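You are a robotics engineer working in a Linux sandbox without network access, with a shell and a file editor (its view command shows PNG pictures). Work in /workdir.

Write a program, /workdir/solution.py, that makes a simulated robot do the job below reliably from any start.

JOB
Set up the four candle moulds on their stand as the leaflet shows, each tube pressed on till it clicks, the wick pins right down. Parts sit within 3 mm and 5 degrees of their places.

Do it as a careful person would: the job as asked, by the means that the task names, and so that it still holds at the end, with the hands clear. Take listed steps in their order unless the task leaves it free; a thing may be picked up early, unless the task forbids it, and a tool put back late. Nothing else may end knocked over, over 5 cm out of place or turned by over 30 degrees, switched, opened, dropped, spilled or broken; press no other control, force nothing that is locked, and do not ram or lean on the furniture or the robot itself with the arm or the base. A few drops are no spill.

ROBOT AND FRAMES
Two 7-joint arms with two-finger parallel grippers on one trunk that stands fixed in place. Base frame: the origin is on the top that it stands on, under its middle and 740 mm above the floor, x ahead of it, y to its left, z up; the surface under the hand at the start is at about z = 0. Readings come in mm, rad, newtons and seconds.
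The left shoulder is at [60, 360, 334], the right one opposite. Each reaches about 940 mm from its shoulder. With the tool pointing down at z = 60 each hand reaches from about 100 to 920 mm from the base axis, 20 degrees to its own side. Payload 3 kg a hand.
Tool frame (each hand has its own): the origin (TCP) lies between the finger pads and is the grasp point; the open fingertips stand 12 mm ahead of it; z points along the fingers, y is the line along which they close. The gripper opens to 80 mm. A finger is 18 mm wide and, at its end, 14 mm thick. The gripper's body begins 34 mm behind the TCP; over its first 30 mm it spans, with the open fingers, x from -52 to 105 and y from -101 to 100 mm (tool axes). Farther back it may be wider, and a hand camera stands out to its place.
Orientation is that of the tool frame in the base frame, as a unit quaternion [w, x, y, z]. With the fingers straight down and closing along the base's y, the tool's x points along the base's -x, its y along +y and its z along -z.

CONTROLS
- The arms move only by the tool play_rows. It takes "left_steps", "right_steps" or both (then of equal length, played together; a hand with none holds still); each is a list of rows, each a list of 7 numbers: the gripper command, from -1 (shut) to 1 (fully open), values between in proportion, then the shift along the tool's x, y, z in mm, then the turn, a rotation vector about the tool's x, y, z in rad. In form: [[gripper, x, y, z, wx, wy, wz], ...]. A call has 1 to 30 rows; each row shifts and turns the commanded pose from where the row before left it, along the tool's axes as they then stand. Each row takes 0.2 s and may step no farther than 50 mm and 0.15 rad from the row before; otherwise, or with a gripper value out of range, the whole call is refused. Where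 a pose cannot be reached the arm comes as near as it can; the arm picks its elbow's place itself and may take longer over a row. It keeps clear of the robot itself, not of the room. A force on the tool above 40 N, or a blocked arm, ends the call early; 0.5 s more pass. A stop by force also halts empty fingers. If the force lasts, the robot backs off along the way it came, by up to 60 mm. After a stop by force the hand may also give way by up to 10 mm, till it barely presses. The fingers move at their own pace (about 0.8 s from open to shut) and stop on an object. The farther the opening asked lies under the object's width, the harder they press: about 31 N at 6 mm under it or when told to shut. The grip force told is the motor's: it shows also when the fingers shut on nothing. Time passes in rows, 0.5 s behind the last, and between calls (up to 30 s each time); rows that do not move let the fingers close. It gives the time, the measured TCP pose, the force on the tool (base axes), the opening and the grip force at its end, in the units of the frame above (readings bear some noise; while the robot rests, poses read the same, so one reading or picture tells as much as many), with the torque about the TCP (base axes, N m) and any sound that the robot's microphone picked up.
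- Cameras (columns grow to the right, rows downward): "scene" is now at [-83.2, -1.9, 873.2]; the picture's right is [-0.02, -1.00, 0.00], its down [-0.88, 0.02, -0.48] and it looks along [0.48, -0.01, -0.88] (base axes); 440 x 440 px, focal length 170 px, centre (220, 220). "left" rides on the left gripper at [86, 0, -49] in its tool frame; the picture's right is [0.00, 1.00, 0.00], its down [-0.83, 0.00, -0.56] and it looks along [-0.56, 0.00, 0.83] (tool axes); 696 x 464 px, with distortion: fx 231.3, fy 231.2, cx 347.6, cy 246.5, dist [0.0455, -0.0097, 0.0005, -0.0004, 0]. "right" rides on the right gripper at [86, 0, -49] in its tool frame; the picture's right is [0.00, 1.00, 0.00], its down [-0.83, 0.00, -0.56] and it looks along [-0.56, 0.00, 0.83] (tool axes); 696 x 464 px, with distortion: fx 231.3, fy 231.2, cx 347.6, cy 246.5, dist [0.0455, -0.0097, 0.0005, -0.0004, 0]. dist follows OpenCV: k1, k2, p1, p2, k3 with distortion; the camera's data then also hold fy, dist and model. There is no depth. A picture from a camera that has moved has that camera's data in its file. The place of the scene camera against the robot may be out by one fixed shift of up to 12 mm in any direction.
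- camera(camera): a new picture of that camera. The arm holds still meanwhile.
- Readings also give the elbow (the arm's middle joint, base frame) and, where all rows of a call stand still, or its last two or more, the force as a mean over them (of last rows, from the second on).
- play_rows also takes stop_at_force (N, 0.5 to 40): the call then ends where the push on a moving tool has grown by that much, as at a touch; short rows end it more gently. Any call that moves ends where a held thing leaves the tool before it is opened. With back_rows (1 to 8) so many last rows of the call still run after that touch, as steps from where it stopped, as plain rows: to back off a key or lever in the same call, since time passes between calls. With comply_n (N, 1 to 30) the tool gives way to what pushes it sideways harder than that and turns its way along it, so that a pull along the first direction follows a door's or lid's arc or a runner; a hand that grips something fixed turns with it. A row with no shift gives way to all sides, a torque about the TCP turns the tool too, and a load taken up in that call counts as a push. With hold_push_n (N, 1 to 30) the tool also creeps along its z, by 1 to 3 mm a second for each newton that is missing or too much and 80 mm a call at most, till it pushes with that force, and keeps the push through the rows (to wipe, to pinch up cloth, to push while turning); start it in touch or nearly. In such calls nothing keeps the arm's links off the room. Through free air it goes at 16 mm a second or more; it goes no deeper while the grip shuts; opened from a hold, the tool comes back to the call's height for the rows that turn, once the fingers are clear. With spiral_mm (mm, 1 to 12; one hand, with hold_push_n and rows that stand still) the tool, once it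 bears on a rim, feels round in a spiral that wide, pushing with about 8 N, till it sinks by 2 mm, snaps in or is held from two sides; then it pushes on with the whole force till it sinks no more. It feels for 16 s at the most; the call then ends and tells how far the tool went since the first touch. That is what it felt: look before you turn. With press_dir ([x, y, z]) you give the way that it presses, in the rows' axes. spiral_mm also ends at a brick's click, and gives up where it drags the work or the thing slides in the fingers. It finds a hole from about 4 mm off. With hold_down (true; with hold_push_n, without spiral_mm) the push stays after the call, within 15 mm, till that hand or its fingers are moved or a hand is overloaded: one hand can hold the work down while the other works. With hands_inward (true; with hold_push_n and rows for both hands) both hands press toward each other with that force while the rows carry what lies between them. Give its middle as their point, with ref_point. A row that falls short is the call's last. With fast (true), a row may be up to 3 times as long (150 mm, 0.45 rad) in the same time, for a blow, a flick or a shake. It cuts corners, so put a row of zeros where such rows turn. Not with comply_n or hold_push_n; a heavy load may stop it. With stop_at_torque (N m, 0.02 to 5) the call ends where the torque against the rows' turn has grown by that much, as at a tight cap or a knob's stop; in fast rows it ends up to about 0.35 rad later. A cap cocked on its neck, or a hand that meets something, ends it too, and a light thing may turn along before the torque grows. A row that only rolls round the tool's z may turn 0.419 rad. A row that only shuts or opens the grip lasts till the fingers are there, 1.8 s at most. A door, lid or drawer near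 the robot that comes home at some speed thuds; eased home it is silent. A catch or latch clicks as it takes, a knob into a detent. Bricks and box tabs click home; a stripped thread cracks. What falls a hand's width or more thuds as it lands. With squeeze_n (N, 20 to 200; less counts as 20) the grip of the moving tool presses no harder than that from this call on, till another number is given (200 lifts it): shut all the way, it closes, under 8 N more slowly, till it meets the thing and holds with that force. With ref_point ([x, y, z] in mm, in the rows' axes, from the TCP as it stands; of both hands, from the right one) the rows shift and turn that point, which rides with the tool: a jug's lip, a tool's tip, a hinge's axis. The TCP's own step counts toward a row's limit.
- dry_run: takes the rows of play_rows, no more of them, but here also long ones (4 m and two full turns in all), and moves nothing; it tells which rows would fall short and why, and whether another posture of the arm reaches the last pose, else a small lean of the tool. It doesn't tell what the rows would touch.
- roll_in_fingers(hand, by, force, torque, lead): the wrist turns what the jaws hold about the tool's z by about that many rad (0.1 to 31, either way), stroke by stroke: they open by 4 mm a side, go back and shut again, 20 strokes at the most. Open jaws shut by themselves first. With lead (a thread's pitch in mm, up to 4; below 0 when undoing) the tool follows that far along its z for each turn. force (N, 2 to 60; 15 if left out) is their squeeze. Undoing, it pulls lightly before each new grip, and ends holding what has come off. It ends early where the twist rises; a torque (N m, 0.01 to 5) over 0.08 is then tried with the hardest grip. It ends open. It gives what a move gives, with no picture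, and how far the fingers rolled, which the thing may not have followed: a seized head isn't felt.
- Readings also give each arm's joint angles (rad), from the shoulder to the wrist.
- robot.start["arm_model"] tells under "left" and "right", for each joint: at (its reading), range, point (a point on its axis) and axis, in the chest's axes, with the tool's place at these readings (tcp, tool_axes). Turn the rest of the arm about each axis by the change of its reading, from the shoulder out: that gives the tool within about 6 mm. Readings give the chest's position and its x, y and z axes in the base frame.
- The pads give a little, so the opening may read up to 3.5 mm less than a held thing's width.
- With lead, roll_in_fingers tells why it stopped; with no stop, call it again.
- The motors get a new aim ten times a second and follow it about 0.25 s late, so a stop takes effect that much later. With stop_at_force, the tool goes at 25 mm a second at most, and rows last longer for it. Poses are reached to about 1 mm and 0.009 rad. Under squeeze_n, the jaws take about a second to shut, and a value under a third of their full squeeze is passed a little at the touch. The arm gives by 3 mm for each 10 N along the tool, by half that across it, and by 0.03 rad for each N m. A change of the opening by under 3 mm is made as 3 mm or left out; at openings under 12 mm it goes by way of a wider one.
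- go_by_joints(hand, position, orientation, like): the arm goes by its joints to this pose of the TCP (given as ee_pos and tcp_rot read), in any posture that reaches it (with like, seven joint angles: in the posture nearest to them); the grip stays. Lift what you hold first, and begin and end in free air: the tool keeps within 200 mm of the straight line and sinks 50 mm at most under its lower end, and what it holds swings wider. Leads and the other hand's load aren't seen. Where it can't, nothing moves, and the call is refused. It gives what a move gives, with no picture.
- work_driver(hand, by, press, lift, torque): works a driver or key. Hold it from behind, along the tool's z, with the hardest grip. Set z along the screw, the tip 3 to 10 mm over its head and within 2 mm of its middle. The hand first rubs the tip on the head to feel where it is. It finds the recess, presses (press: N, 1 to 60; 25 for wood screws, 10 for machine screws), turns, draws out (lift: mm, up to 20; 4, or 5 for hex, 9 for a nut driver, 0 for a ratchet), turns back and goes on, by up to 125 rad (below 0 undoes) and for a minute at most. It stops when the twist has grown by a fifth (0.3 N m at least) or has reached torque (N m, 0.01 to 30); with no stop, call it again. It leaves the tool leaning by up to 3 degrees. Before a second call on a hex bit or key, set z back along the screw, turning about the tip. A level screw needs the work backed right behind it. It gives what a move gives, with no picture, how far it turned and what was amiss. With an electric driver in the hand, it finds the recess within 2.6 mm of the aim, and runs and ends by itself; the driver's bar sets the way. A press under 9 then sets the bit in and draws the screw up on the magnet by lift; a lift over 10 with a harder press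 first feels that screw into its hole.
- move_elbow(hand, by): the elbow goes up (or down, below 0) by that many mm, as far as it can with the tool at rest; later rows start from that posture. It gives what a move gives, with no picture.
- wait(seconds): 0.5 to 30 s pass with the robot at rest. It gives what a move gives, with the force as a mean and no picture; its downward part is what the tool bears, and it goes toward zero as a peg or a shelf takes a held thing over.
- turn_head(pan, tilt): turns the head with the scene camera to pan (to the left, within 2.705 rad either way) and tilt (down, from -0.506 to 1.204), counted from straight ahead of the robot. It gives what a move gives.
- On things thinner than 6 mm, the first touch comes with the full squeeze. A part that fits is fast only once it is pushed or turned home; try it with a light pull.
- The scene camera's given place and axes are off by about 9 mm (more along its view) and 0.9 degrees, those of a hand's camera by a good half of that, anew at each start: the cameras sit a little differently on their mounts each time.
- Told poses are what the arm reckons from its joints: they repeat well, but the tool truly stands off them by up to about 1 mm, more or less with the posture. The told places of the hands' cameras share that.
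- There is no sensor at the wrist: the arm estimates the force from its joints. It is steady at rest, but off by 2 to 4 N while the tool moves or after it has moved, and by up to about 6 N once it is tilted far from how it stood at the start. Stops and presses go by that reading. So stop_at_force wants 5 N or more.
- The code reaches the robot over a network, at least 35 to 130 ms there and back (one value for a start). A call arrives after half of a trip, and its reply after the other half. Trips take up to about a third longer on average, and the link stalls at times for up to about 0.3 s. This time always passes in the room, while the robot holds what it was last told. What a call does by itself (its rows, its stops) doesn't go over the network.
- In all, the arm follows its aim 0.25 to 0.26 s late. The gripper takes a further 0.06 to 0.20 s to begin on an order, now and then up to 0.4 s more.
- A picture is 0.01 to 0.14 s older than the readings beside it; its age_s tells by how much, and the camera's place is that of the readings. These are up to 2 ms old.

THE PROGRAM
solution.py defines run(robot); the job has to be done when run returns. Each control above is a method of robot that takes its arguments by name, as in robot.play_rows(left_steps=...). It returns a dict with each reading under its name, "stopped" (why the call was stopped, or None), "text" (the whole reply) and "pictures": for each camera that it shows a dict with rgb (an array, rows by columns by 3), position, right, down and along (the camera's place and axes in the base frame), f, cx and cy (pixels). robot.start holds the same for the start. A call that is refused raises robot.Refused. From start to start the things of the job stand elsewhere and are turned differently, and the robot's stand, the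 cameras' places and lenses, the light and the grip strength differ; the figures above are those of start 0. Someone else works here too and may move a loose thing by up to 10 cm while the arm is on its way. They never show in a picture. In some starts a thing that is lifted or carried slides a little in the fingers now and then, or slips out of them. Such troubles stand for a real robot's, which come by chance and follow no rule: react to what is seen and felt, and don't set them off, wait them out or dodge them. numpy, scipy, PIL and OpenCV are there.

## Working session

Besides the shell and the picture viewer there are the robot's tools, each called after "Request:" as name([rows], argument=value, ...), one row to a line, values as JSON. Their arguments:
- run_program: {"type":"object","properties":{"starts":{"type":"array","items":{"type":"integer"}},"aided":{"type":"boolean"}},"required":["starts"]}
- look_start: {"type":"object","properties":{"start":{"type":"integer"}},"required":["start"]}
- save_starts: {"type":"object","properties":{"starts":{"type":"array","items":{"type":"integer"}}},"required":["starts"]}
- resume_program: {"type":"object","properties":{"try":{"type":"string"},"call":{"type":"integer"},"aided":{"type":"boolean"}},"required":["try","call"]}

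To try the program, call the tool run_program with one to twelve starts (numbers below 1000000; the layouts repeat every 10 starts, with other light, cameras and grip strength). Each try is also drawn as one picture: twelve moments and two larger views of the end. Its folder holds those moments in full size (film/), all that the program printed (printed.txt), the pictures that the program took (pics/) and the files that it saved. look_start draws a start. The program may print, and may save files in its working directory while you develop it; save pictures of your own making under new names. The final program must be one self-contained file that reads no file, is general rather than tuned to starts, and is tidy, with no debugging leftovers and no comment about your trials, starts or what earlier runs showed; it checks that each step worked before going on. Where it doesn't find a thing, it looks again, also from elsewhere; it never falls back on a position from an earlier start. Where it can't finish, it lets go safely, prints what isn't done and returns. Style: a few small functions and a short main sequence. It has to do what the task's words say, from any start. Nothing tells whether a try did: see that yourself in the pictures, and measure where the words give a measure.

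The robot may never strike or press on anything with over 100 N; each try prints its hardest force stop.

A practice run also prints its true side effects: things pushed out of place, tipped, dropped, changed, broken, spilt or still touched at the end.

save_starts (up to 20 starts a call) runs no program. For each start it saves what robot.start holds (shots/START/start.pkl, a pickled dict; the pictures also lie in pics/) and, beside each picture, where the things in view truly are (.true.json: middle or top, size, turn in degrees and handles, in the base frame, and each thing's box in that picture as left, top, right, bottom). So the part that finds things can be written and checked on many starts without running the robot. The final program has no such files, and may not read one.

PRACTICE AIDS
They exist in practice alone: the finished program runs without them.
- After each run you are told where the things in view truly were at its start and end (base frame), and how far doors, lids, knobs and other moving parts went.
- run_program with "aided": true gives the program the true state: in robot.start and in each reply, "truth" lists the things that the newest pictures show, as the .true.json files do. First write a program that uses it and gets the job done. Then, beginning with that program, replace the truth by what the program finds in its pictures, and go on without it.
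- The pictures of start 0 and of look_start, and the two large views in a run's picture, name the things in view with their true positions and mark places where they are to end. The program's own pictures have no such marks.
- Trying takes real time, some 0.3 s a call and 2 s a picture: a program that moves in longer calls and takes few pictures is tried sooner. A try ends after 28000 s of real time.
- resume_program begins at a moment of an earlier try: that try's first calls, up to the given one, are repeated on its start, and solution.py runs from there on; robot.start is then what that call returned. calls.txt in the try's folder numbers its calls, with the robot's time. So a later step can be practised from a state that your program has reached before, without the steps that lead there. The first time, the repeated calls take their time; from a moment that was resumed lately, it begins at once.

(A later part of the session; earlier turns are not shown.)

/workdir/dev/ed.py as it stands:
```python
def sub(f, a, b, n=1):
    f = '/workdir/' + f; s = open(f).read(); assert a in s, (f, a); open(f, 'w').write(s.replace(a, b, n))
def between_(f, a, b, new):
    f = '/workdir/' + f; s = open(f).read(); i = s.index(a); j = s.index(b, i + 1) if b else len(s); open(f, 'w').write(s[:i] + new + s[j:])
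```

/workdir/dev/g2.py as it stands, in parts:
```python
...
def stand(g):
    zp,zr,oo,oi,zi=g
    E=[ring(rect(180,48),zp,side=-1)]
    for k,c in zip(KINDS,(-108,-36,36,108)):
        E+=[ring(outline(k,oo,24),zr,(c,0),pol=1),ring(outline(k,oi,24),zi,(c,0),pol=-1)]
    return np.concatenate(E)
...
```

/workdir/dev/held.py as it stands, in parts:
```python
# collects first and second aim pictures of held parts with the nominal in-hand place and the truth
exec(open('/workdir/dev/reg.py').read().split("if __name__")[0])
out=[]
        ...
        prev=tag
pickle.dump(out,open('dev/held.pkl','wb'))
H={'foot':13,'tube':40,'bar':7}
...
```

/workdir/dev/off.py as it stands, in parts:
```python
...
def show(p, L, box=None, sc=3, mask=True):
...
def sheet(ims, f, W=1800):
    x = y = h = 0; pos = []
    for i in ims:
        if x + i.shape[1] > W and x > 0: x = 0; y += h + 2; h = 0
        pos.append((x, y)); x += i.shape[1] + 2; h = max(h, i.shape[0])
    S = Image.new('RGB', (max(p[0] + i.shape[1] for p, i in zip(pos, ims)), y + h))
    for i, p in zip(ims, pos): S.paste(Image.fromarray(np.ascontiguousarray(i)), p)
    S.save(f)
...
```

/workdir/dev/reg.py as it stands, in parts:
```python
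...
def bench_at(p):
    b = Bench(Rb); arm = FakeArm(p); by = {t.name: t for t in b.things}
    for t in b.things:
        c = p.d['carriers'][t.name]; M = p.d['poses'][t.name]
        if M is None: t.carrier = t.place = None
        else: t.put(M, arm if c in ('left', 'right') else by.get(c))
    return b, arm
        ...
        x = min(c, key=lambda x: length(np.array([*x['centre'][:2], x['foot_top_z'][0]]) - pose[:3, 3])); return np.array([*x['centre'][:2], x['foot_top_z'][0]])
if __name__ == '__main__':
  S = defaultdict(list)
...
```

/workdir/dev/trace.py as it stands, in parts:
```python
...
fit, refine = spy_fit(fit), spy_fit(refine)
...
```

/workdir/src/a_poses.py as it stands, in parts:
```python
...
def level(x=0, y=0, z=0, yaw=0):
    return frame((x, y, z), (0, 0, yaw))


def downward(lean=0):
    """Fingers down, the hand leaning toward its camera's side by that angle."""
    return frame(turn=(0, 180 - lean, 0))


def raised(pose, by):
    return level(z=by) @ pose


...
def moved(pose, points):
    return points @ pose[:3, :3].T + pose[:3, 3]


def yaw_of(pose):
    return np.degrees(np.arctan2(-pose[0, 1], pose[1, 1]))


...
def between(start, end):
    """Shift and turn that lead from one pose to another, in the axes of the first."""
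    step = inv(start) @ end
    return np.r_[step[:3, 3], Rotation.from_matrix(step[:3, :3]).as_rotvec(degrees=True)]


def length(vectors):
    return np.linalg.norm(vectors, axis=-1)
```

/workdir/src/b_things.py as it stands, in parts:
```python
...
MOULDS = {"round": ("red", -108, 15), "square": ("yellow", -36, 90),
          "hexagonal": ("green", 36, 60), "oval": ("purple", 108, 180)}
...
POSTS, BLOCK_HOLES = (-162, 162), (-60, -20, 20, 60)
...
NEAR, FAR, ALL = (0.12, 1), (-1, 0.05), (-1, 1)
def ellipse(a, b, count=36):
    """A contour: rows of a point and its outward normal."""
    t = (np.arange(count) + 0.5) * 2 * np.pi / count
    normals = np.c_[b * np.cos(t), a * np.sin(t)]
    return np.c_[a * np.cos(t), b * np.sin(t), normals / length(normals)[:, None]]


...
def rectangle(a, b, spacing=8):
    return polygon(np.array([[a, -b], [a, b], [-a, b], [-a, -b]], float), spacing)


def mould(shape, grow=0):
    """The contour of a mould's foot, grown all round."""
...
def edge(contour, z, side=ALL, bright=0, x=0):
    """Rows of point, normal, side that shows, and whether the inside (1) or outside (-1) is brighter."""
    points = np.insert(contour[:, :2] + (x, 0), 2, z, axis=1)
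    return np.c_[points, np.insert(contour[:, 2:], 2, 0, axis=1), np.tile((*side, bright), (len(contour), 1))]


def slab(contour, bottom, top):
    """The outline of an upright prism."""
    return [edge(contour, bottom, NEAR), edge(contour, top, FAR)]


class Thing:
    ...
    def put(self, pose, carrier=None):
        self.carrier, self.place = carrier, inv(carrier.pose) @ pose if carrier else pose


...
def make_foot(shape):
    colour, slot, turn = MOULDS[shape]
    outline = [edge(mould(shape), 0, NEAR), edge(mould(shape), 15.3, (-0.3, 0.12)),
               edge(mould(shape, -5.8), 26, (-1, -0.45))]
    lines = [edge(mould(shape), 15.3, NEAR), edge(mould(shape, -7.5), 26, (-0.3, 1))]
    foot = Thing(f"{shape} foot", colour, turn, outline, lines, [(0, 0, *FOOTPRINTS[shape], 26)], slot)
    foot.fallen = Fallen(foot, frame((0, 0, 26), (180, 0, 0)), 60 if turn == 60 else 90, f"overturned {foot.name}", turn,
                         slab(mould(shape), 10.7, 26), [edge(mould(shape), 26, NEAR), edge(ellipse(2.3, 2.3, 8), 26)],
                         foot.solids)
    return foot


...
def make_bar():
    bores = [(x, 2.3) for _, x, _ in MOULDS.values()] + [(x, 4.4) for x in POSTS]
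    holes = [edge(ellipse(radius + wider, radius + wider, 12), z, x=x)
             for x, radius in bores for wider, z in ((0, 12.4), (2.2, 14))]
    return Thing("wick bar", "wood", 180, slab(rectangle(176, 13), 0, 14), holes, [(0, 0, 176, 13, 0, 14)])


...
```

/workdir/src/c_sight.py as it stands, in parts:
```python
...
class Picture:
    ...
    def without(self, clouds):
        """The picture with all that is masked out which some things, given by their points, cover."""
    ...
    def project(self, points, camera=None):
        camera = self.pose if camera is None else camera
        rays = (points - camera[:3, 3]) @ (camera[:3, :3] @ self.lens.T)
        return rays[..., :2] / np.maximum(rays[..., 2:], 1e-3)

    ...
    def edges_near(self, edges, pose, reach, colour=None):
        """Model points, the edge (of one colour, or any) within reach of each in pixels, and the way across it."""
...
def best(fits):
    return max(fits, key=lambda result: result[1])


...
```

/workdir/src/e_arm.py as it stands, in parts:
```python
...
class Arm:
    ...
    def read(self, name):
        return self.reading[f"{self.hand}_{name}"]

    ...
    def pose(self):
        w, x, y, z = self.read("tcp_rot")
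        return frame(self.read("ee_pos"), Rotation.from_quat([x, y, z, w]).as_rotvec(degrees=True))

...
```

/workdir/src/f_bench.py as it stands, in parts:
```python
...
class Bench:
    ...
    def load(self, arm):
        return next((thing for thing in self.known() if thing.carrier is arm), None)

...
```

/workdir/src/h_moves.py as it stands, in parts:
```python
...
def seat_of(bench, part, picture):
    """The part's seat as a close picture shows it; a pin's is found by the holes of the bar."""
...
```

```bash
cd /workdir; cat > dev/held2.py <<'E'
exec(open('/workdir/dev/reg.py').read().split("if __name__")[0])
import multiprocessing as mp
cv2.setNumThreads(1)
H={'foot':13,'tube':40,'bar':7}
exec(open('/tmp/var.py').read())
def one(item):
    f,name,k,nom,t,tool=item
    p=load(f); b,arm=bench_at(p); th=b.load(arm); q=tool@nom; Y=level(yaw=yaw_of(tool))[:3,:3]
    ts=[x for x in p.d['truth'] if 'stand' in x['name']]
    th.put(q,arm)
    try: seat=seat_of(b,th,p.without([th.points])); off=(seat[:3,3]-(np.array([*ts[0]['centre'][:2],0])+b.stand.pose[:3,:3]@th.seat[:3,3]))
    except Exception: return None
    R=[]
    for v in VAR:
        r=v(th,q,p,inv(nom)); e=(moved(r,np.array([0,0,H[th.kind]]))-t['centre'])
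        R.append([*(e@Y),((e-off)@Y)[0],between(q,r)[4]])
    return f[5:22]+' '+name,k,np.array(R)
items=[i for i in pickle.load(open('dev/held.pkl','rb')) if i[1].endswith(sys.argv[1]) and (i[2]==1 or i[4]['tilt']<2)]
with mp.Pool(2) as P: out=[o for o in P.map(one,items) if o]
for i in range(len(VAR)):
    for k in (1,2):
        a=np.array([o[2][i] for o in out if o[1]==k]); n=[o[0] for o in out if o[1]==k]
        print(i,k,len(a),'mean',a.mean(0),'sd',a.std(0),'max',abs(a).max(0),n[abs(a[:,3]).argmax()])
E
cat > /tmp/var.py <<'E'
def mk(slack,starts,reach=12):
    return lambda th,q,p,tool: best(refine(th,raised(q,s),[p],slack,reach,pivot=tool) for s in starts)[0]
VAR=[lambda th,q,p,tool:q, mk((2,0,1,.5,2,1.5),(0,-4,-8,4)), mk((2,0,3,.3,.3,1.5),(0,-4,-8)), mk((1.2,0,3,0,0,1.5),(0,),16), mk((1.2,0,3,0,0,1.5),(0,-4),12)]
E
time python dev/held2.py foot
```

```text
0 1 138 mean [ 0.57  0.02  0.15  0.57 -0.  ] sd [1.1  0.48 1.18 1.01 0.  ] max [3.05 1.81 5.85 2.67 0.  ] 024_start116/p030 oval foot
0 2 131 mean [ 0.75 -0.    0.36  0.68 -0.  ] sd [1.08 0.45 1.38 0.98 0.  ] max [3.41 1.67 6.12 3.14 0.  ] 024_start119/p013 round foot
1 1 138 mean [ 1.66  0.03 -0.56  1.67  0.35] sd [1.42 0.48 0.79 1.23 1.2 ] max [5.95 1.82 2.76 4.93 6.97] 015_start7/p012_r round foot
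1 2 131 mean [ 1.4   0.01 -0.33  1.33  0.12] sd [1.38 0.45 0.74 1.11 0.99] max [5.45 1.68 4.25 3.87 2.96] 024_start116/p031 oval foot
2 1 138 mean [ 1.97  0.03 -0.73  1.97  0.02] sd [1.3  0.48 1.08 1.   0.13] max [6.36 1.82 9.91 5.49 0.42] 017_start2/p022_l hexagonal foot
2 2 131 mean [ 1.5   0.01 -0.41  1.42  0.03] sd [1.12 0.45 0.57 0.86 0.12] max [5.47 1.66 2.32 3.96 0.37] 015_start4/p018_l hexagonal foot
3 1 138 mean [ 1.8   0.02 -0.59  1.8  -0.  ] sd [1.15 0.48 0.67 0.86 0.  ] max [5.1  1.82 2.26 4.08 0.  ] 015_start7/p012_r round foot
3 2 131 mean [ 1.35  0.   -0.31  1.27 -0.  ] sd [1.1  0.45 0.57 0.81 0.  ] max [4.19 1.66 2.18 2.73 0.  ] 017_start3/p034_l oval foot
4 1 138 mean [ 1.79  0.02 -0.59  1.79 -0.  ] sd [1.15 0.48 0.65 0.85 0.  ] max [4.88 1.82 2.24 3.86 0.  ] 015_start7/p012_r round foot
4 2 131 mean [ 1.32 -0.   -0.31  1.24 -0.  ] sd [1.08 0.45 0.58 0.83 0.  ] max [4.21 1.67 2.17 2.66 0.  ] 020_start103/p021 square foot
real	1m4.354s
user	2m4.556s
sys	0m1.743s
```

```bash
cd /workdir; cat > dev/geom.py <<'E'
# estimates (grow, z) of each edge group of a kind of part from held, table and seated pictures
exec(open('/workdir/dev/reg.py').read().split("if __name__")[0])
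import multiprocessing as mp
cv2.setNumThreads(1)
kind=sys.argv[1]; H={'foot':13,'tube':40,'bar':7}[kind]
exec(open('/tmp/groups.py').read())
def one(f):
    p=load(f); b,arm=bench_at(p); th=b.load(arm); held=bool(th)
    th=th or min((t for t in b.parts if t.pose is not None),key=lambda t:length(t.pose[:2,3]-arm.pose[:2,3]))
    if th.kind!=kind or length(th.pose[:2,3]-arm.pose[:2,3])>20: return None
    t=[x for x in p.d['truth'] or [] if x['name']==th.name]
    if not t or t[0]['tilt']>0: return None
    q=level(*(np.array(t[0]['centre'])-(0,0,H)),yaw_of(th.pose)); G=groups(th.name.split()[0]); E=np.vstack(G)
    r,a=fit(E,q,[p],(1,1,1,0,0,1.5),(4,3,2)); r=level(*(q[:3,3]-r[:3,3]))@r,r
    rows=[]
    for g,e in enumerate(G):
        pts,at,ac=p.edges_near(e,r[1],2.5)
        if not len(pts): continue
        nrm=np.array([e[length(e[:,:3]-x).argmin(),3:6] for x in pts]); w=moved(r[0],pts)
        d=lambda s:np.sum((p.project(w+0.1*s)-p.project(w))*ac,1)/0.1
        rows.append((g,np.sum((at-p.project(w))*ac,1),np.c_[d(np.eye(3)[0]),d(np.eye(3)[1]),d(np.eye(3)[2])],np.c_[d(nrm@r[0][:3,:3].T),d(np.eye(3)[2])]))
    return th.name.split()[0],held,len(G),rows,a
fs=[f for f in sorted(glob.glob('runs/01[7-9]*/p*.pkl')+glob.glob('runs/02*/p*.pkl')) if f.split('_')[-1][:-4] in ('aim','take','deliver')]
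with mp.Pool(2) as P: out=[o for o in P.map(one,fs,20) if o]
for shapes in (list(MOULDS),*[[s] for s in MOULDS]):
    O=[o for o in out if o[0] in shapes]; n=O[0][2]; theta=np.zeros(2*n); W={}
    for it in range(8):
        A=np.eye(2*n)/1.0**2; B=np.zeros(2*n)
        for i,o in enumerate(O):
            y=np.concatenate([r[1] for r in o[3]]); Jp=np.vstack([r[2] for r in o[3]]); Jt=np.zeros((len(y),2*n)); k=0
            for g,gap,_,j in o[3]: Jt[k:k+len(gap),2*g:2*g+2]=j; k+=len(gap)
            w=W.get(i,np.ones(len(y)))/1.0**2; M=inv(Jp.T@(w[:,None]*Jp)+np.eye(3)/.8**2); K=np.diag(w)-(w[:,None]*Jp)@M@(Jp.T*w)
            A+=Jt.T@K@Jt; B+=Jt.T@K@y; res=y-Jt@theta; res-=Jp@M@(Jp.T*w)@res; W[i]=1/(1+(res/.5)**2)
        theta=np.linalg.solve(A,B)
    print(shapes[0] if len(shapes)==1 else 'all',len(O),'agree held/not',[np.median([o[4] for o in O if o[1]==h]).round(2) for h in (1,0)],*theta.reshape(-1,2).round(1))
E
cat > /tmp/groups.py <<'E'
def groups(shape):
    m=lambda g=0: mould(shape,g)
    return [edge(m(),0,NEAR),edge(m(),15.3,(-0.3,0.12)),edge(m(-5.8),26,(-1,-.45)),edge(m(),15.3,NEAR),edge(m(-7.5),26,NEAR),edge(m(-7.5),26,(-.3,.12))]
E
time python dev/geom.py foot
```

```text
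Traceback (most recent call last):
  File "/workdir/dev/geom.py", line 30, in <module>
    y=np.concatenate([r[1] for r in o[3]]); Jp=np.vstack([r[2] for r in o[3]]); Jt=np.zeros((len(y),2*n)); k=0
ValueError: need at least one array to concatenate

real	1m17.884s
user	2m26.822s
sys	0m4.020s
```

```bash
cd /workdir; sed -i 's/^    return th.name.split()\[0\],held,len(G),rows,a/    return rows and (th.name.split()[0],held,len(G),rows,a)/' dev/geom.py; python dev/geom.py foot; cat > /tmp/p.py <<'E'
exec(open('/workdir/dev/reg.py').read().split("if __name__")[0])
I=[i for i in pickle.load(open('dev/held.pkl','rb')) if i[1].endswith('foot') and i[2]==1 and '024' in i[0]]
ims=[]
for nm in ('square','round'):
    c=[i for i in I if nm in i[1]]; c.sort(key=lambda i:i[5][2,2])
    for i in (c[0],c[-1]):
        p=load(i[0]); b,arm=bench_at(p); t=b.load(arm); uv=p.project(t.points); bx=(*np.clip(uv.min(0)-12,0,None).astype(int),*np.minimum(uv.max(0)+12,(696,464)).astype(int))
        im=show(p,[],box=bx,sc=3.4,mask=False).astype(float); im=(im/np.percentile(im,99)*255).clip(0,255); ims.append(np.uint8(im)); print(i[0],between(downward(),level(yaw=-yaw_of(i[5]))@i[5])[4])
sheet(ims,'v/a.png',2100)
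E
python /tmp/p.py
```

```text
all 487 agree held/not [np.float64(0.75), np.float64(0.85)] [-0.2  0.6] [0.1 0.3] [ 0.2 -0.2] [0.2 0.9] [-0.2  0. ] [-0.1  0.2]
round 106 agree held/not [np.float64(0.77), np.float64(0.82)] [-0.2  0.8] [0. 0.] [-0.1 -0. ] [0.2 1.1] [-0.2  0.2] [-0.2  0.2]
square 120 agree held/not [np.float64(0.69), np.float64(0.86)] [-0.1  0.6] [0.1 0.4] [ 0.5 -0.3] [0.3 0.8] [-0.2 -0.1] [-0.1  0.2]
hexagonal 113 agree held/not [np.float64(0.88), np.float64(0.85)] [-0.3  0.4] [0.  0.7] [ 0.4 -0.3] [0.2 0.9] [-0.3 -0.2] [-0.1  0.1]
oval 148 agree held/not [np.float64(0.67), np.float64(0.87)] [-0.2  0.6] [0.1 0.3] [ 0.2 -0.2] [0.1 0.8] [-0.2  0.1] [-0.2  0.1]
runs/024_start113/p023_right_aim.pkl 1.1719164955589195e-14
runs/024_start114/p017_right_aim.pkl -20.037301542234765
runs/024_start111/p012_left_aim.pkl 9.803980456740474
runs/024_start117/p012_right_aim.pkl 29.864689657081904
```

View /workdir/v/a.png

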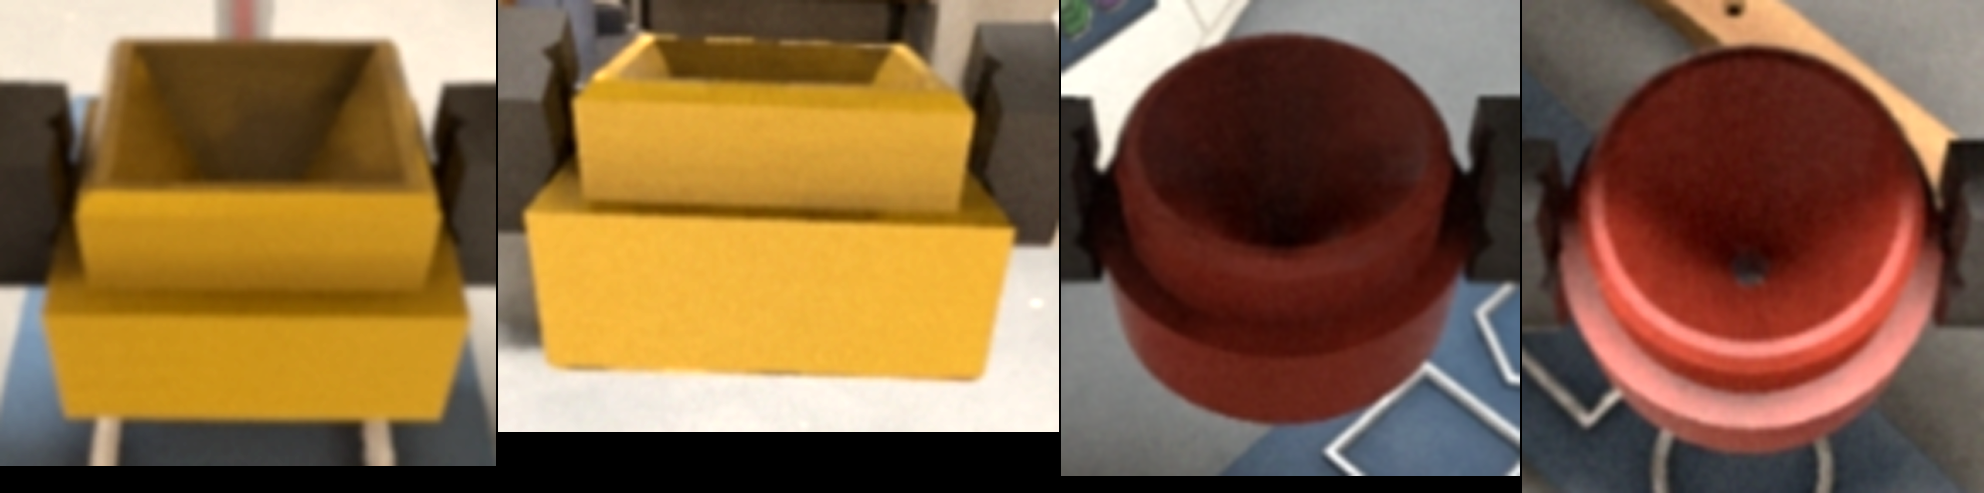

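```bash
cd /workdir; python - <<'E'
exec(open('dev/ed.py').read())
between_('src/b_things.py','    outline = [edge(mould(shape), 0, NEAR), edge(mould(shape), 15.3','    foot = Thing','''    outline = [edge(mould(shape, -0.2), 0.8, NEAR), edge(mould(shape), 16, (-0.3, 0.12)),
               edge(mould(shape, -5.6), 25.8, (-1, -0.45))]
    lines = [edge(mould(shape, 0.1), 16.2, NEAR), edge(mould(shape, -7.7), 26, (-0.3, 1))]
''')
sub('src/b_things.py','slab(mould(shape), 10.7, 26)','slab(mould(shape), 10, 25.4)')
sub('src/b_things.py','[edge(mould(shape), 26, NEAR), edge(ellipse','[edge(mould(shape), 25.6, NEAR), edge(ellipse')
E
cat > /tmp/groups.py <<'E'
def groups(shape):
    m=lambda g=0: mould(shape,g)
    return [edge(m(-.2),0.8,NEAR),edge(m(),16,(-0.3,0.12)),edge(m(-5.6),25.8,(-1,-.45)),edge(m(.1),16.2,NEAR),edge(m(-7.7),26,NEAR),edge(m(-7.7),26,(-.3,.12))]
E
python dev/geom.py foot | head -1; python dev/held2.py foot
cat > /tmp/groups.py <<'E'
def groups(shape):
    m=lambda g=0: mould(shape,g)
    return [edge(m(-0.8), 0, NEAR), edge(m(-0.8) * (1, 1, -1, -1), 12, (-1, -0.12)), edge(m(-1.1), 80, NEAR, 1), edge(m(-1.1), 80, (-1,.12), 1), edge(m(-4.1), 80, NEAR, -1), edge(m(-4.1), 80, (-1,.12), -1)]
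E
python dev/geom.py tube | head -1; python dev/held2.py tube
```

```text
all 487 agree held/not [np.float64(0.87), np.float64(0.89)] [ 0.  -0.1] [ 0.1 -0.3] [ 0.1 -0. ] [0.1 0. ] [-0.   0.1] [0.  0.3]
0 1 138 mean [ 0.57  0.02  0.15  0.57 -0.  ] sd [1.1  0.48 1.18 1.01 0.  ] max [3.05 1.81 5.85 2.68 0.  ] 024_start116/p030 oval foot
0 2 131 mean [ 0.75 -0.    0.36  0.68 -0.  ] sd [1.08 0.45 1.38 0.98 0.  ] max [3.41 1.67 6.12 3.14 0.  ] 024_start119/p013 round foot
1 1 138 mean [ 0.18  0.04 -0.15  0.19 -0.12] sd [1.26 0.48 0.96 1.12 1.05] max [5.1  1.8  8.04 5.26 5.84] 016_start1/p012_l round foot
1 2 131 mean [-0.31  0.01  0.22 -0.38  0.  ] sd [1.07 0.45 0.69 0.9  0.93] max [4.33 1.66 4.59 3.56 3.17] 017_start0/p023_l hexagonal foot
2 1 138 mean [ 0.15  0.03 -0.1   0.16 -0.04] sd [1.27 0.48 0.7  1.03 0.14] max [4.82 1.82 4.52 4.43 0.56] 016_start7/p025_l hexagonal foot
2 2 131 mean [-0.25  0.    0.16 -0.32 -0.01] sd [1.1  0.45 0.61 0.81 0.12] max [4.43 1.65 2.93 3.35 0.41] 015_start2/p031_l oval foot
3 1 138 mean [ 0.02  0.03 -0.03  0.02 -0.  ] sd [1.18 0.48 0.57 0.93 0.  ] max [4.73 1.81 1.79 3.84 0.  ] 015_start2/p030_l oval foot
3 2 131 mean [-0.42  0.    0.25 -0.49 -0.  ] sd [1.03 0.45 0.52 0.72 0.  ] max [4.32 1.67 2.02 3.72 0.  ] 015_start2/p031_l oval foot
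4 1 138 mean [ 0.01  0.02 -0.03  0.01 -0.  ] sd [1.14 0.48 0.57 0.9  0.  ] max [3.55 1.82 1.76 3.82 0.  ] 015_start2/p030_l oval foot
4 2 131 mean [-0.38  0.    0.23 -0.44 -0.  ] sd [1.1  0.45 0.54 0.77 0.  ] max [4.37 1.67 1.99 3.64 0.  ] 015_start2/p031_l oval foot
all 394 agree held/not [np.float64(0.78), np.float64(0.95)] [-0.1 -0. ] [0.1 0.2] [-0.1 -0.5] [-0. -0.] [-0.2  0.1] [0.  0.1]
0 1 110 mean [-0.08  0.08 -0.12 -0.07  0.  ] sd [0.8  0.51 0.53 0.89 0.  ] max [2.93 1.56 1.22 2.26 0.  ] 017_start3/p051_l hexagonal tube
0 2 102 mean [-0.03  0.14 -0.13 -0.04 -0.  ] sd [0.82 0.47 0.51 0.82 0.  ] max [3.01 1.68 1.25 2.38 0.  ] 017_start3/p052_l hexagonal tube
1 1 110 mean [ 0.32  0.11 -0.06  0.33  0.13] sd [0.76 0.53 0.59 0.77 0.64] max [2.42 1.63 3.21 2.63 2.96] 020_start100/p052 round tube
1 2 102 mean [-0.03  0.14  0.17 -0.04  0.07] sd [1.33 0.5  0.78 1.12 0.84] max [7.85 1.62 3.53 4.95 4.6 ] 020_start107/p054 oval tube
2 1 110 mean [ 0.22  0.11 -0.02  0.23 -0.02] sd [0.76 0.52 0.5  0.74 0.12] max [2.43 1.57 1.74 2.32 0.29] 020_start100/p099 square tube
2 2 102 mean [ 0.08  0.14 -0.19  0.07 -0.03] sd [0.9  0.48 1.36 0.8  0.12] max [ 4.2   1.64 10.18  3.55  0.32] 020_start104/p054 oval tube
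3 1 110 mean [-0.02  0.1   0.34 -0.01 -0.  ] sd [0.88 0.51 0.99 0.93 0.  ] max [2.77 1.49 3.71 3.46 0.  ] 024_start110/p032 round tube
3 2 102 mean [-0.23  0.14  0.05 -0.24 -0.  ] sd [1.02 0.47 1.84 0.96 0.  ] max [3.99 1.74 9.14 3.03 0.  ] 024_start110/p033 round tube
4 1 110 mean [ 0.1   0.1   0.11  0.11 -0.  ] sd [0.91 0.51 0.79 0.96 0.  ] max [3.06 1.49 3.65 3.44 0.  ] 024_start110/p032 round tube
4 2 102 mean [ 0.03  0.15 -0.04  0.02 -0.  ] sd [0.9  0.47 1.23 0.84 0.  ] max [4.01 1.74 7.47 2.85 0.  ] 024_start110/p033 round tube
```

```bash
cd /workdir; cat > /tmp/var.py <<'E'
def mk(slack,starts,reach=12,pen=0.02):
    def f(th,q,p,tool):
        R=[refine(th,raised(q,s),[p],slack,reach,pivot=tool) for s in starts]
        return max(R,key=lambda r:r[1]-pen*length(r[0][:3,3]-q[:3,3]))[0]
    return f
VAR=[mk((1,0,1,0,.3,1),(0,-4,-8),8,.03), mk((.3,0,1,0,.2,1),(0,-4,-8),8,.03), mk((.15,0,1,0,.1,1),(0,-4,-8),8,.03), mk((.3,0,1,0,.2,1),(0,-3,-6,-9),5,.03)]
E
python dev/held2.py foot; python dev/held2.py tube;  python dev/held2.py bar
```

```text
0 1 138 mean [ 0.19  0.02 -0.09  0.19 -0.06] sd [1.04 0.48 0.6  0.77 0.15] max [3.19 1.81 1.88 2.24 0.61] 024_start114/p017 square foot
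0 2 131 mean [-0.13  0.    0.16 -0.2  -0.05] sd [1.01 0.45 0.65 0.77 0.14] max [3.84 1.66 4.22 3.59 0.42] 017_start2/p023_l hexagonal foot
1 1 138 mean [ 0.29  0.02 -0.11  0.3  -0.04] sd [0.93 0.48 0.59 0.79 0.1 ] max [2.59 1.82 1.94 2.27 0.34] 024_start114/p017 square foot
1 2 131 mean [ 0.33 -0.   -0.02  0.26 -0.05] sd [0.98 0.45 0.82 0.81 0.09] max [3.15 1.66 6.43 2.82 0.34] 020_start106/p031 oval foot
2 1 138 mean [ 0.31  0.02 -0.12  0.32 -0.01] sd [0.99 0.48 0.62 0.91 0.03] max [2.96 1.82 1.98 2.37 0.09] 017_start7/p020_r square foot
2 2 131 mean [ 0.43 -0.   -0.04  0.36 -0.02] sd [1.05 0.45 1.04 0.89 0.02] max [3.23 1.67 6.42 2.99 0.08] 020_start106/p031 oval foot
3 1 138 mean [ 0.4   0.02 -0.11  0.41 -0.03] sd [0.94 0.48 0.75 0.84 0.08] max [2.88 1.81 5.72 3.07 0.27] 020_start106/p030 oval foot
3 2 131 mean [ 0.53 -0.   -0.13  0.46 -0.03] sd [1.02 0.45 0.83 0.88 0.07] max [3.13 1.68 6.43 2.92 0.29] 024_start119/p013 round foot
0 1 110 mean [ 0.24  0.09 -0.03  0.25 -0.04] sd [0.71 0.51 0.43 0.72 0.14] max [2.44 1.5  0.97 2.32 0.35] 020_start100/p099 square tube
0 2 102 mean [ 0.16  0.14 -0.02  0.15 -0.05] sd [0.71 0.46 0.43 0.67 0.13] max [2.55 1.7  1.44 2.48 0.37] 020_start102/p051 oval tube
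1 1 110 mean [ 0.13  0.09  0.08  0.14 -0.08] sd [0.7  0.51 0.6  0.75 0.14] max [2.54 1.52 2.26 2.22 0.47] 020_start100/p099 square tube
1 2 102 mean [ 0.1   0.14  0.07  0.09 -0.04] sd [0.7  0.46 0.66 0.71 0.1 ] max [2.56 1.73 2.3  1.88 0.29] 020_start102/p051 oval tube
2 1 110 mean [ 0.01  0.08  0.17  0.02 -0.03] sd [0.76 0.5  0.73 0.86 0.05] max [2.76 1.54 2.5  3.08 0.13] 024_start111/p035 round tube
2 2 102 mean [ 0.02  0.14  0.17  0.01 -0.01] sd [0.76 0.47 0.86 0.79 0.03] max [2.9  1.72 2.96 2.   0.09] 024_start110/p033 round tube
3 1 110 mean [ 0.11  0.09  0.07  0.12 -0.07] sd [0.68 0.51 0.54 0.75 0.12] max [2.62 1.53 2.25 2.22 0.33] 020_start100/p099 square tube
3 2 102 mean [ 0.06  0.14  0.03  0.05 -0.04] sd [0.69 0.46 0.57 0.7  0.09] max [2.74 1.73 2.16 1.95 0.23] 020_start102/p051 oval tube
0 1 25 mean [ 1.57 -0.12 -1.32  1.59 -0.06] sd [2.14 0.49 1.2  2.12 0.26] max [6.64 0.89 5.19 7.23 0.73] 020_start107/p058 wick bar
0 2 23 mean [ 1.36  0.04 -0.93  1.5  -0.14] sd [2.37 0.5  1.02 2.13 0.19] max [9.3  1.18 3.8  8.96 0.4 ] 020_start107/p059 wick bar
1 1 25 mean [ 1.33 -0.12 -1.2   1.34 -0.07] sd [2.04 0.49 1.24 1.87 0.12] max [6.22 0.87 5.1  5.9  0.27] 020_start109/p055 wick bar
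1 2 23 mean [ 1.17  0.04 -0.95  1.31 -0.09] sd [1.92 0.5  1.08 1.74 0.1 ] max [5.27 1.15 3.84 5.12 0.29] 020_start109/p056 wick bar
2 1 25 mean [ 1.55 -0.11 -1.19  1.56 -0.02] sd [2.04 0.48 1.19 1.99 0.05] max [5.67 0.87 4.62 5.82 0.13] 020_start107/p058 wick bar
2 2 23 mean [ 1.1   0.05 -0.89  1.24 -0.03] sd [1.86 0.5  1.1  1.67 0.04] max [5.23 1.13 3.75 5.08 0.11] 020_start109/p056 wick bar
3 1 25 mean [ 0.71 -0.19 -0.92  0.72 -0.05] sd [2.28 0.54 1.54 2.18 0.11] max [5.48 1.55 5.67 5.15 0.27] 020_start109/p055 wick bar
3 2 23 mean [ 0.53  0.02 -0.35  0.67 -0.08] sd [2.   0.45 1.27 1.79 0.09] max [5.19 0.91 3.14 5.03 0.27] 020_start109/p056 wick bar
```

```bash
cd /workdir; sed -i 's/    th=th or min((t for t in b.parts if t.pose is not None),key=lambda t:length(t.pose\[:2,3\]-arm.pose\[:2,3\]))/    dist=lambda t:beside(arm.pose[None,:2,3],solids_at(t,t.pose)).min()\n    th=th or min((t for t in b.parts if t.pose is not None),key=dist)/; s/or length(th.pose\[:2,3\]-arm.pose\[:2,3\])>20/or dist(th)>3/; s/for shapes in (list(MOULDS),\*\[\[s\] for s in MOULDS\]):/for shapes in ([*MOULDS,"wick"],):/' dev/geom.py
cat > /tmp/groups.py <<'E'
def groups(shape):
    R=rectangle(176,13); L=R[abs(R[:,3])>.5]; S=R[abs(R[:,2])>.5]
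    G=[edge(L,0,NEAR),edge(L,14,FAR),edge(S,0,NEAR),edge(S,14,FAR)]
    for xs,r in (([-108,-36,36,108],2.3),(POSTS,4.4)):
        for w,z in ((0,12.4),(2.2,14)):
            for side in ((0.0,1),(-1,0.0)): G.append(np.vstack([edge(ellipse(r+w,r+w,12),z,side,x=x) for x in xs]))
    return G
E
python dev/geom.py bar; cat > /tmp/p.py <<'E'
exec(open('/workdir/dev/reg.py').read().split("if __name__")[0])
I=[i for i in pickle.load(open('dev/held.pkl','rb')) if i[1].endswith('bar') and i[2]==1 and ('020_start107' in i[0] or '020_start109' in i[0] or '024_start114' in i[0] or '024_start111' in i[0])]
ims=[]
for f,name,k,nom,t,tool in I:
    p=load(f); b,arm=bench_at(p); th=b.load(arm); q=level(*(np.array(t['centre'])-(0,0,7)),yaw_of(th.pose)); print(f,t['tilt'],between(q,th.pose))
    ims.append(show(p,[(th.edges,q)],box=(290,20,406,440),sc=2.2)); ims.append(show(p,[],box=(290,20,406,440),sc=2.2))
sheet(ims[:8],'v/a.png',2100)
E
python /tmp/p.py
```

```text
all 97 agree held/not [np.float64(0.62), np.float64(0.81)] [0. 0.] [-0.1 -1. ] [-0.6 -0. ] [-0.2 -0.6] [0.1 0.1] [-0.  -0.6] [-0.1 -0. ] [-0.  -0.3] [0.1 0.5] [-0.  -0.6] [-1.1 -0.6] [ 0.  -0.4]
runs/020_start107/p058_right_aim.pkl 0 [ 1.4  -0.43  1.32  0.08 -0.08 -0.  ]
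runs/020_start109/p055_left_aim.pkl 0 [ 0.21 -0.2  -0.61 -0.26 -0.22  0.  ]
runs/024_start111/p051_right_aim.pkl 1 [ 1.89  0.08  0.38 -0.2   0.24 -0.  ]
runs/024_start114/p055_right_aim.pkl 0 [-2.24  0.    0.76 -0.    0.16 -0.  ]
```

View /workdir/v/a.png

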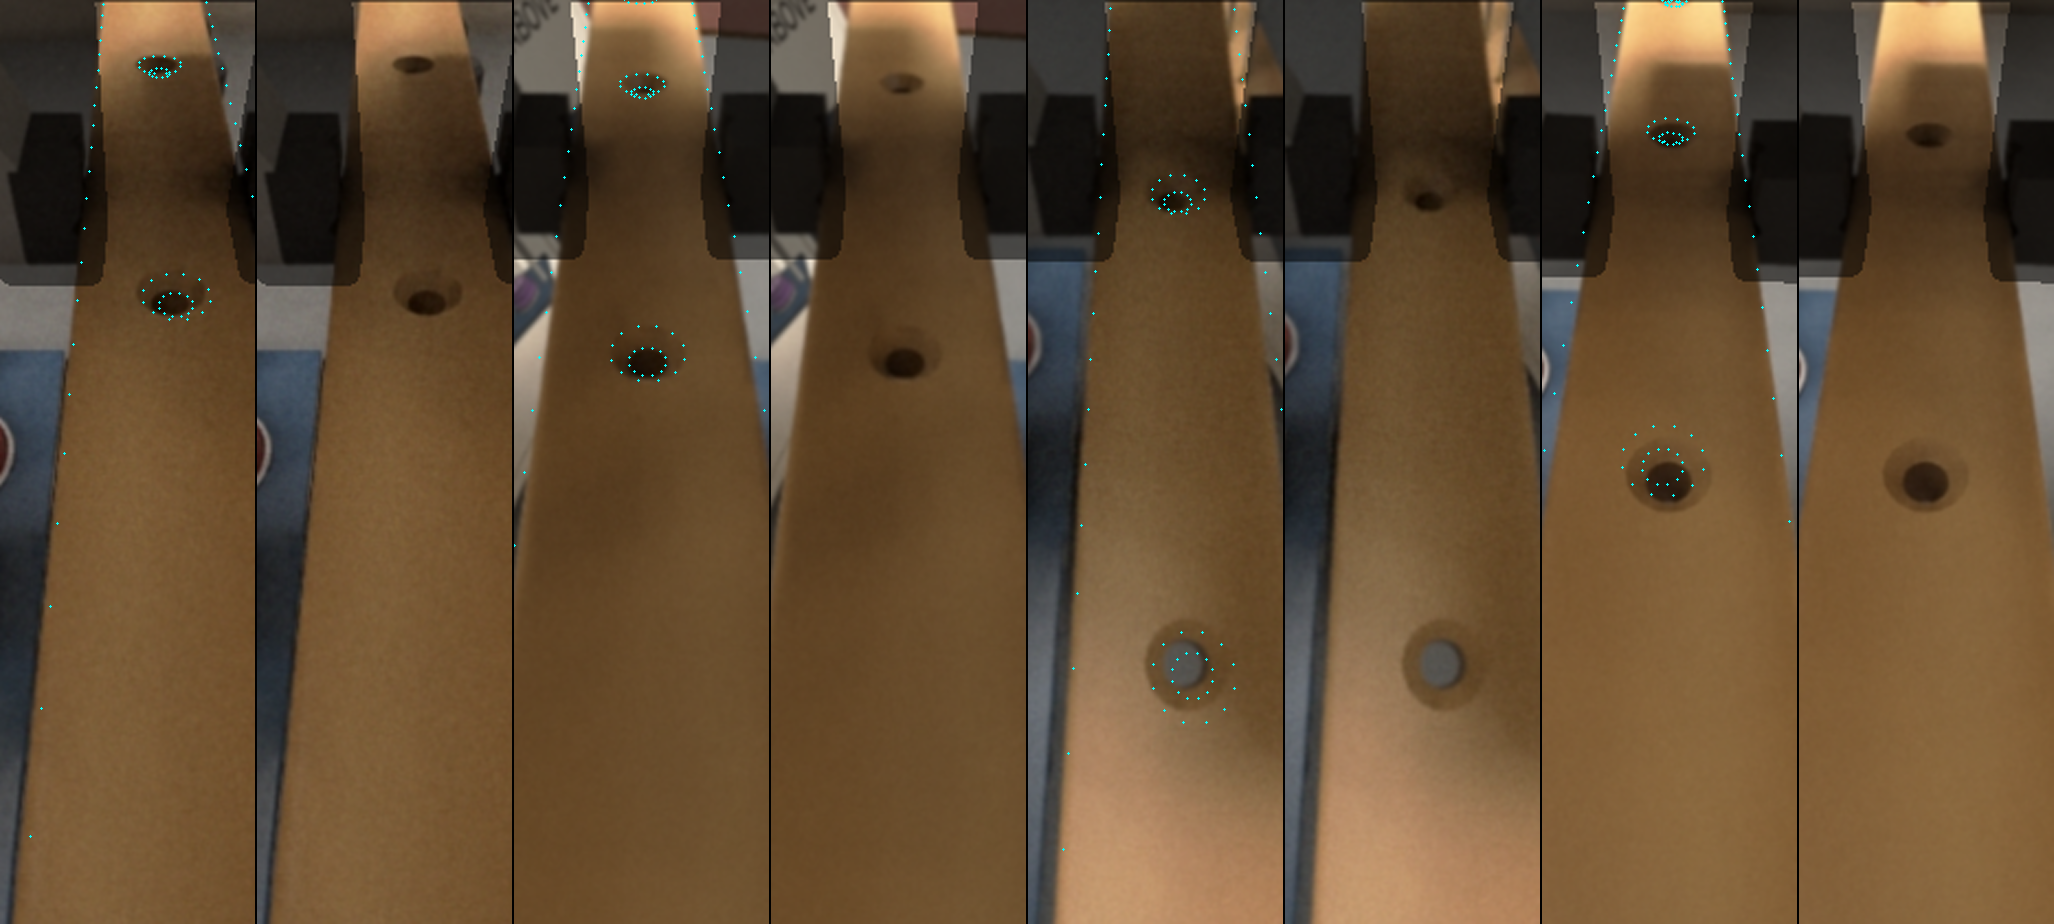

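```bash
cd /workdir; python - <<'E'
exec(open('dev/ed.py').read())
sub('src/b_things.py','((0, 12.4), (2.2, 14))','((0, 12.1), (2.2, 13.8))')
sub('src/b_things.py','slab(rectangle(176, 13), 0, 14)','slab(rectangle(175.7, 12.9), 0, 13.1)')
E
cat > /tmp/var.py <<'E'
def mk(slack,starts,reach=12,pen=0.02):
    def f(th,q,p,tool):
        R=[refine(th,raised(q,s),[p],slack,reach,pivot=tool) for s in starts]
        return max(R,key=lambda r:r[1]-pen*length(r[0][:3,3]-q[:3,3]))[0]
    return f
VAR=[lambda th,q,p,tool:q, mk((2,0,1,.5,2,1.5),(0,-4,-8,4),12,0), mk((1,0,1,0,.3,1),(0,-4,-8),8,.03), mk((1,0,1,0,2,1),(0,-4,-8),8,.03),mk((1,.3,1,0.3,2,1),(0,-4,-8),12,.01)]
E
python dev/held2.py bar
```

```text
0 1 25 mean [-0.28 -0.1   0.08 -0.27 -0.  ] sd [2.08 0.44 1.17 2.06 0.  ] max [6.72 0.84 4.88 7.1  0.  ] 016_start1/p068_r wick bar
0 2 23 mean [-0.49  0.14  0.24 -0.35  0.  ] sd [2.1  0.31 1.13 2.06 0.  ] max [7.24 0.81 5.19 7.46 0.  ] 016_start1/p069_r wick bar
1 1 25 mean [ 1.18 -0.1  -0.78  1.2  -0.77] sd [2.32 0.57 3.62 2.24 2.15] max [ 7.62  1.31 11.55  8.17  5.37] 017_start0/p061_r wick bar
1 2 23 mean [ 0.61  0.14 -0.9   0.75 -1.05] sd [3.89 0.45 2.87 3.7  1.84] max [15.48  1.1  11.43 14.41  5.98] 017_start7/p059_r wick bar
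2 1 25 mean [ 0.81 -0.13 -0.69  0.82 -0.03] sd [2.81 0.46 1.77 2.56 0.19] max [9.17 0.94 6.17 8.27 0.5 ] 017_start7/p058_r wick bar
2 2 23 mean [ 0.66  0.05 -0.26  0.81 -0.03] sd [2.65 0.42 1.4  2.42 0.15] max [9.01 0.81 4.88 8.76 0.47] 020_start102/p056 wick bar
3 1 25 mean [ 1.62 -0.2  -1.    1.63 -0.28] sd [3.54 0.5  2.03 3.38 1.31] max [14.1   1.11  7.88 13.19  3.74] 017_start7/p058_r wick bar
3 2 23 mean [ 0.64  0.04 -0.84  0.78 -0.32] sd [3.06 0.48 1.99 2.89 1.3 ] max [11.27  1.13  7.23 10.19  3.63] 017_start7/p059_r wick bar
4 1 25 mean [ 0.64  0.03 -0.26  0.65 -0.09] sd [1.8  0.63 0.53 1.53 0.71] max [4.22 1.33 1.31 4.31 3.14] 017_start8/p058_r wick bar
4 2 23 mean [ 0.45  0.22 -0.04  0.59 -0.15] sd [1.34 0.6  0.34 1.2  0.69] max [4.79 1.75 0.81 5.13 3.03] 017_start8/p059_r wick bar
```

```bash
cd /workdir; sed -i 's/R.append(\[\*(e@Y),((e-off)@Y)\[0\],between(q,r)\[4\]\])/R.append([*((e-off)@Y)[:2],e[2],*between(q,r)[4:]])/; s/abs(a\[:,3\]).argmax()/abs(a[:,0]).argmax()/' dev/held2.py; sed -i '$d' /tmp/var.py; cat >> /tmp/var.py <<'E'
VAR=[mk((1,.3,1,0.3,.5,1),(0,-4,-8),12,.01),mk((1,.5,1,0.5,.5,1),(0,-4,-8),8,.03),mk((1,.5,1,0,.3,1),(0,-4,-8),8,.03), mk((1,1,1,0,1,1),(0,-4,-8),8,.02)]
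E
python dev/held2.py bar;  python dev/held2.py foot | grep "^. 2";  python dev/held2.py tube | grep "^. 2"
```

```text
0 1 25 mean [ 0.78 -0.16 -0.13  0.   -0.09] sd [1.23 0.69 0.67 0.4  0.25] max [4.28 1.42 2.19 1.01 0.62] 017_start8/p058_r wick bar
0 2 23 mean [ 0.38  0.12  0.12 -0.07 -0.09] sd [0.69 0.6  0.77 0.38 0.25] max [1.66 1.52 3.3  1.39 0.68] 020_start103/p062 wick bar
1 1 25 mean [ 0.75 -0.16 -0.14  0.01 -0.09] sd [1.21 0.69 0.7  0.39 0.26] max [4.35 1.42 2.32 1.01 0.71] 017_start8/p058_r wick bar
1 2 23 mean [ 0.72  0.12  0.1   0.03 -0.1 ] sd [1.21 0.6  0.8  0.39 0.26] max [4.45 1.54 3.32 1.03 0.75] 017_start8/p059_r wick bar
2 1 25 mean [ 0.48 -0.15 -0.07 -0.04 -0.1 ] sd [0.89 0.69 0.73 0.23 0.28] max [2.99 1.43 2.65 0.64 0.82] 017_start7/p058_r wick bar
2 2 23 mean [ 0.64  0.11  0.19 -0.05 -0.09] sd [1.37 0.57 1.11 0.19 0.23] max [6.08 1.53 5.06 0.46 0.56] 017_start7/p059_r wick bar
3 1 25 mean [ 0.77 -0.18 -0.23 -0.04 -0.08] sd [1.23 0.67 0.53 0.6  0.24] max [4.31 1.43 1.31 2.33 0.51] 017_start8/p058_r wick bar
3 2 23 mean [ 0.44  0.1  -0.06 -0.19 -0.07] sd [1.51 0.55 0.44 0.68 0.23] max [4.89 1.52 1.22 2.93 0.44] 016_start7/p059_r wick bar
0 2 131 mean [-0.24 -0.03  0.22 -0.1  -0.05] sd [0.64 0.58 0.47 0.4  0.37] max [2.91 1.62 1.46 2.18 1.36] 020_start103/p034 oval foot
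1 2 131 mean [-0.25 -0.    0.2  -0.04 -0.02] sd [0.59 0.56 0.47 0.33 0.24] max [1.8  1.73 1.43 1.45 1.07] 020_start105/p018 square foot
2 2 131 mean [-0.3  -0.01  0.24 -0.02 -0.05] sd [0.64 0.57 0.47 0.16 0.26] max [2.82 1.86 1.42 0.55 0.93] 020_start103/p034 oval foot
3 2 131 mean [-0.16 -0.    0.17 -0.02 -0.04] sd [0.67 0.57 0.5  0.6  0.23] max [2.01 2.08 1.44 2.71 0.77] 017_start9/p031_l oval foot
0 2 102 mean [ 0.13  0.05 -0.   -0.05  0.03] sd [0.65 0.57 0.42 0.23 0.25] max [2.23 1.36 1.43 0.65 1.  ] 020_start102/p051 oval tube
1 2 102 mean [ 0.16  0.05 -0.   -0.05  0.03] sd [0.65 0.55 0.41 0.23 0.2 ] max [2.19 1.33 1.45 0.6  0.9 ] 020_start102/p051 oval tube
2 2 102 mean [ 0.18  0.05 -0.02 -0.05  0.02] sd [0.63 0.56 0.41 0.14 0.27] max [2.31 1.39 1.37 0.39 1.02] 020_start102/p051 oval tube
3 2 102 mean [ 0.14  0.05  0.02 -0.07  0.01] sd [0.63 0.55 0.39 0.36 0.25] max [1.95 1.4  0.92 1.1  1.  ] 020_start102/p051 oval tube
```

```bash
cd /workdir; cat > /tmp/p.py <<'E'
exec(open('/workdir/dev/reg.py').read().split("if __name__")[0])
exec(open('/tmp/var.py').read())
ims=[]
for f,name,k,nom,t,tool in pickle.load(open('dev/held.pkl','rb')):
    if not name.endswith('bar'): continue
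    p=load(f); b,arm=bench_at(p); th=b.load(arm); q=tool@nom; r=VAR[1](th,q,p,inv(nom)); e=(moved(r,np.array([0,0,7]))-t['centre'])@level(yaw=yaw_of(tool))[:3,:3]
    if abs(e[0])>2.4:
        print(f,e,between(q,r)); ims+=[show(p,[(th.edges,r)],box=(290,20,406,440),sc=2),show(p,[],box=(290,20,406,440),sc=2)]
sheet(ims[:8],'v/a.png',2100)
E
python /tmp/p.py
```

```text
runs/016_start7/p059_right_aim.pkl [ 3.    0.27 -1.07] [ 6.23 -0.15 -1.04 -0.13  1.03 -0.31]
runs/017_start8/p058_right_aim.pkl [ 4.24 -0.64 -0.13] [ 5.28 -0.37  0.39 -0.05  1.01 -0.33]
runs/017_start8/p059_right_aim.pkl [ 4.11 -0.3  -0.13] [ 4.88 -0.47  0.02 -0.07  1.   -0.33]
runs/024_start110/p055_left_aim.pkl [2.62 0.47 3.32] [ 2.03  0.57 -1.75 -0.19 -0.56 -0.75]
runs/024_start114/p056_right_aim.pkl [-2.66 -0.1  -0.67] [ 0.41 -0.5  -0.54 -0.02 -0.07  0.05]
runs/024_start117/p056_right_aim.pkl [ 4.44 -0.59 -0.13] [ 3.43 -0.32 -1.05 -0.02 -0.44 -0.33]
```

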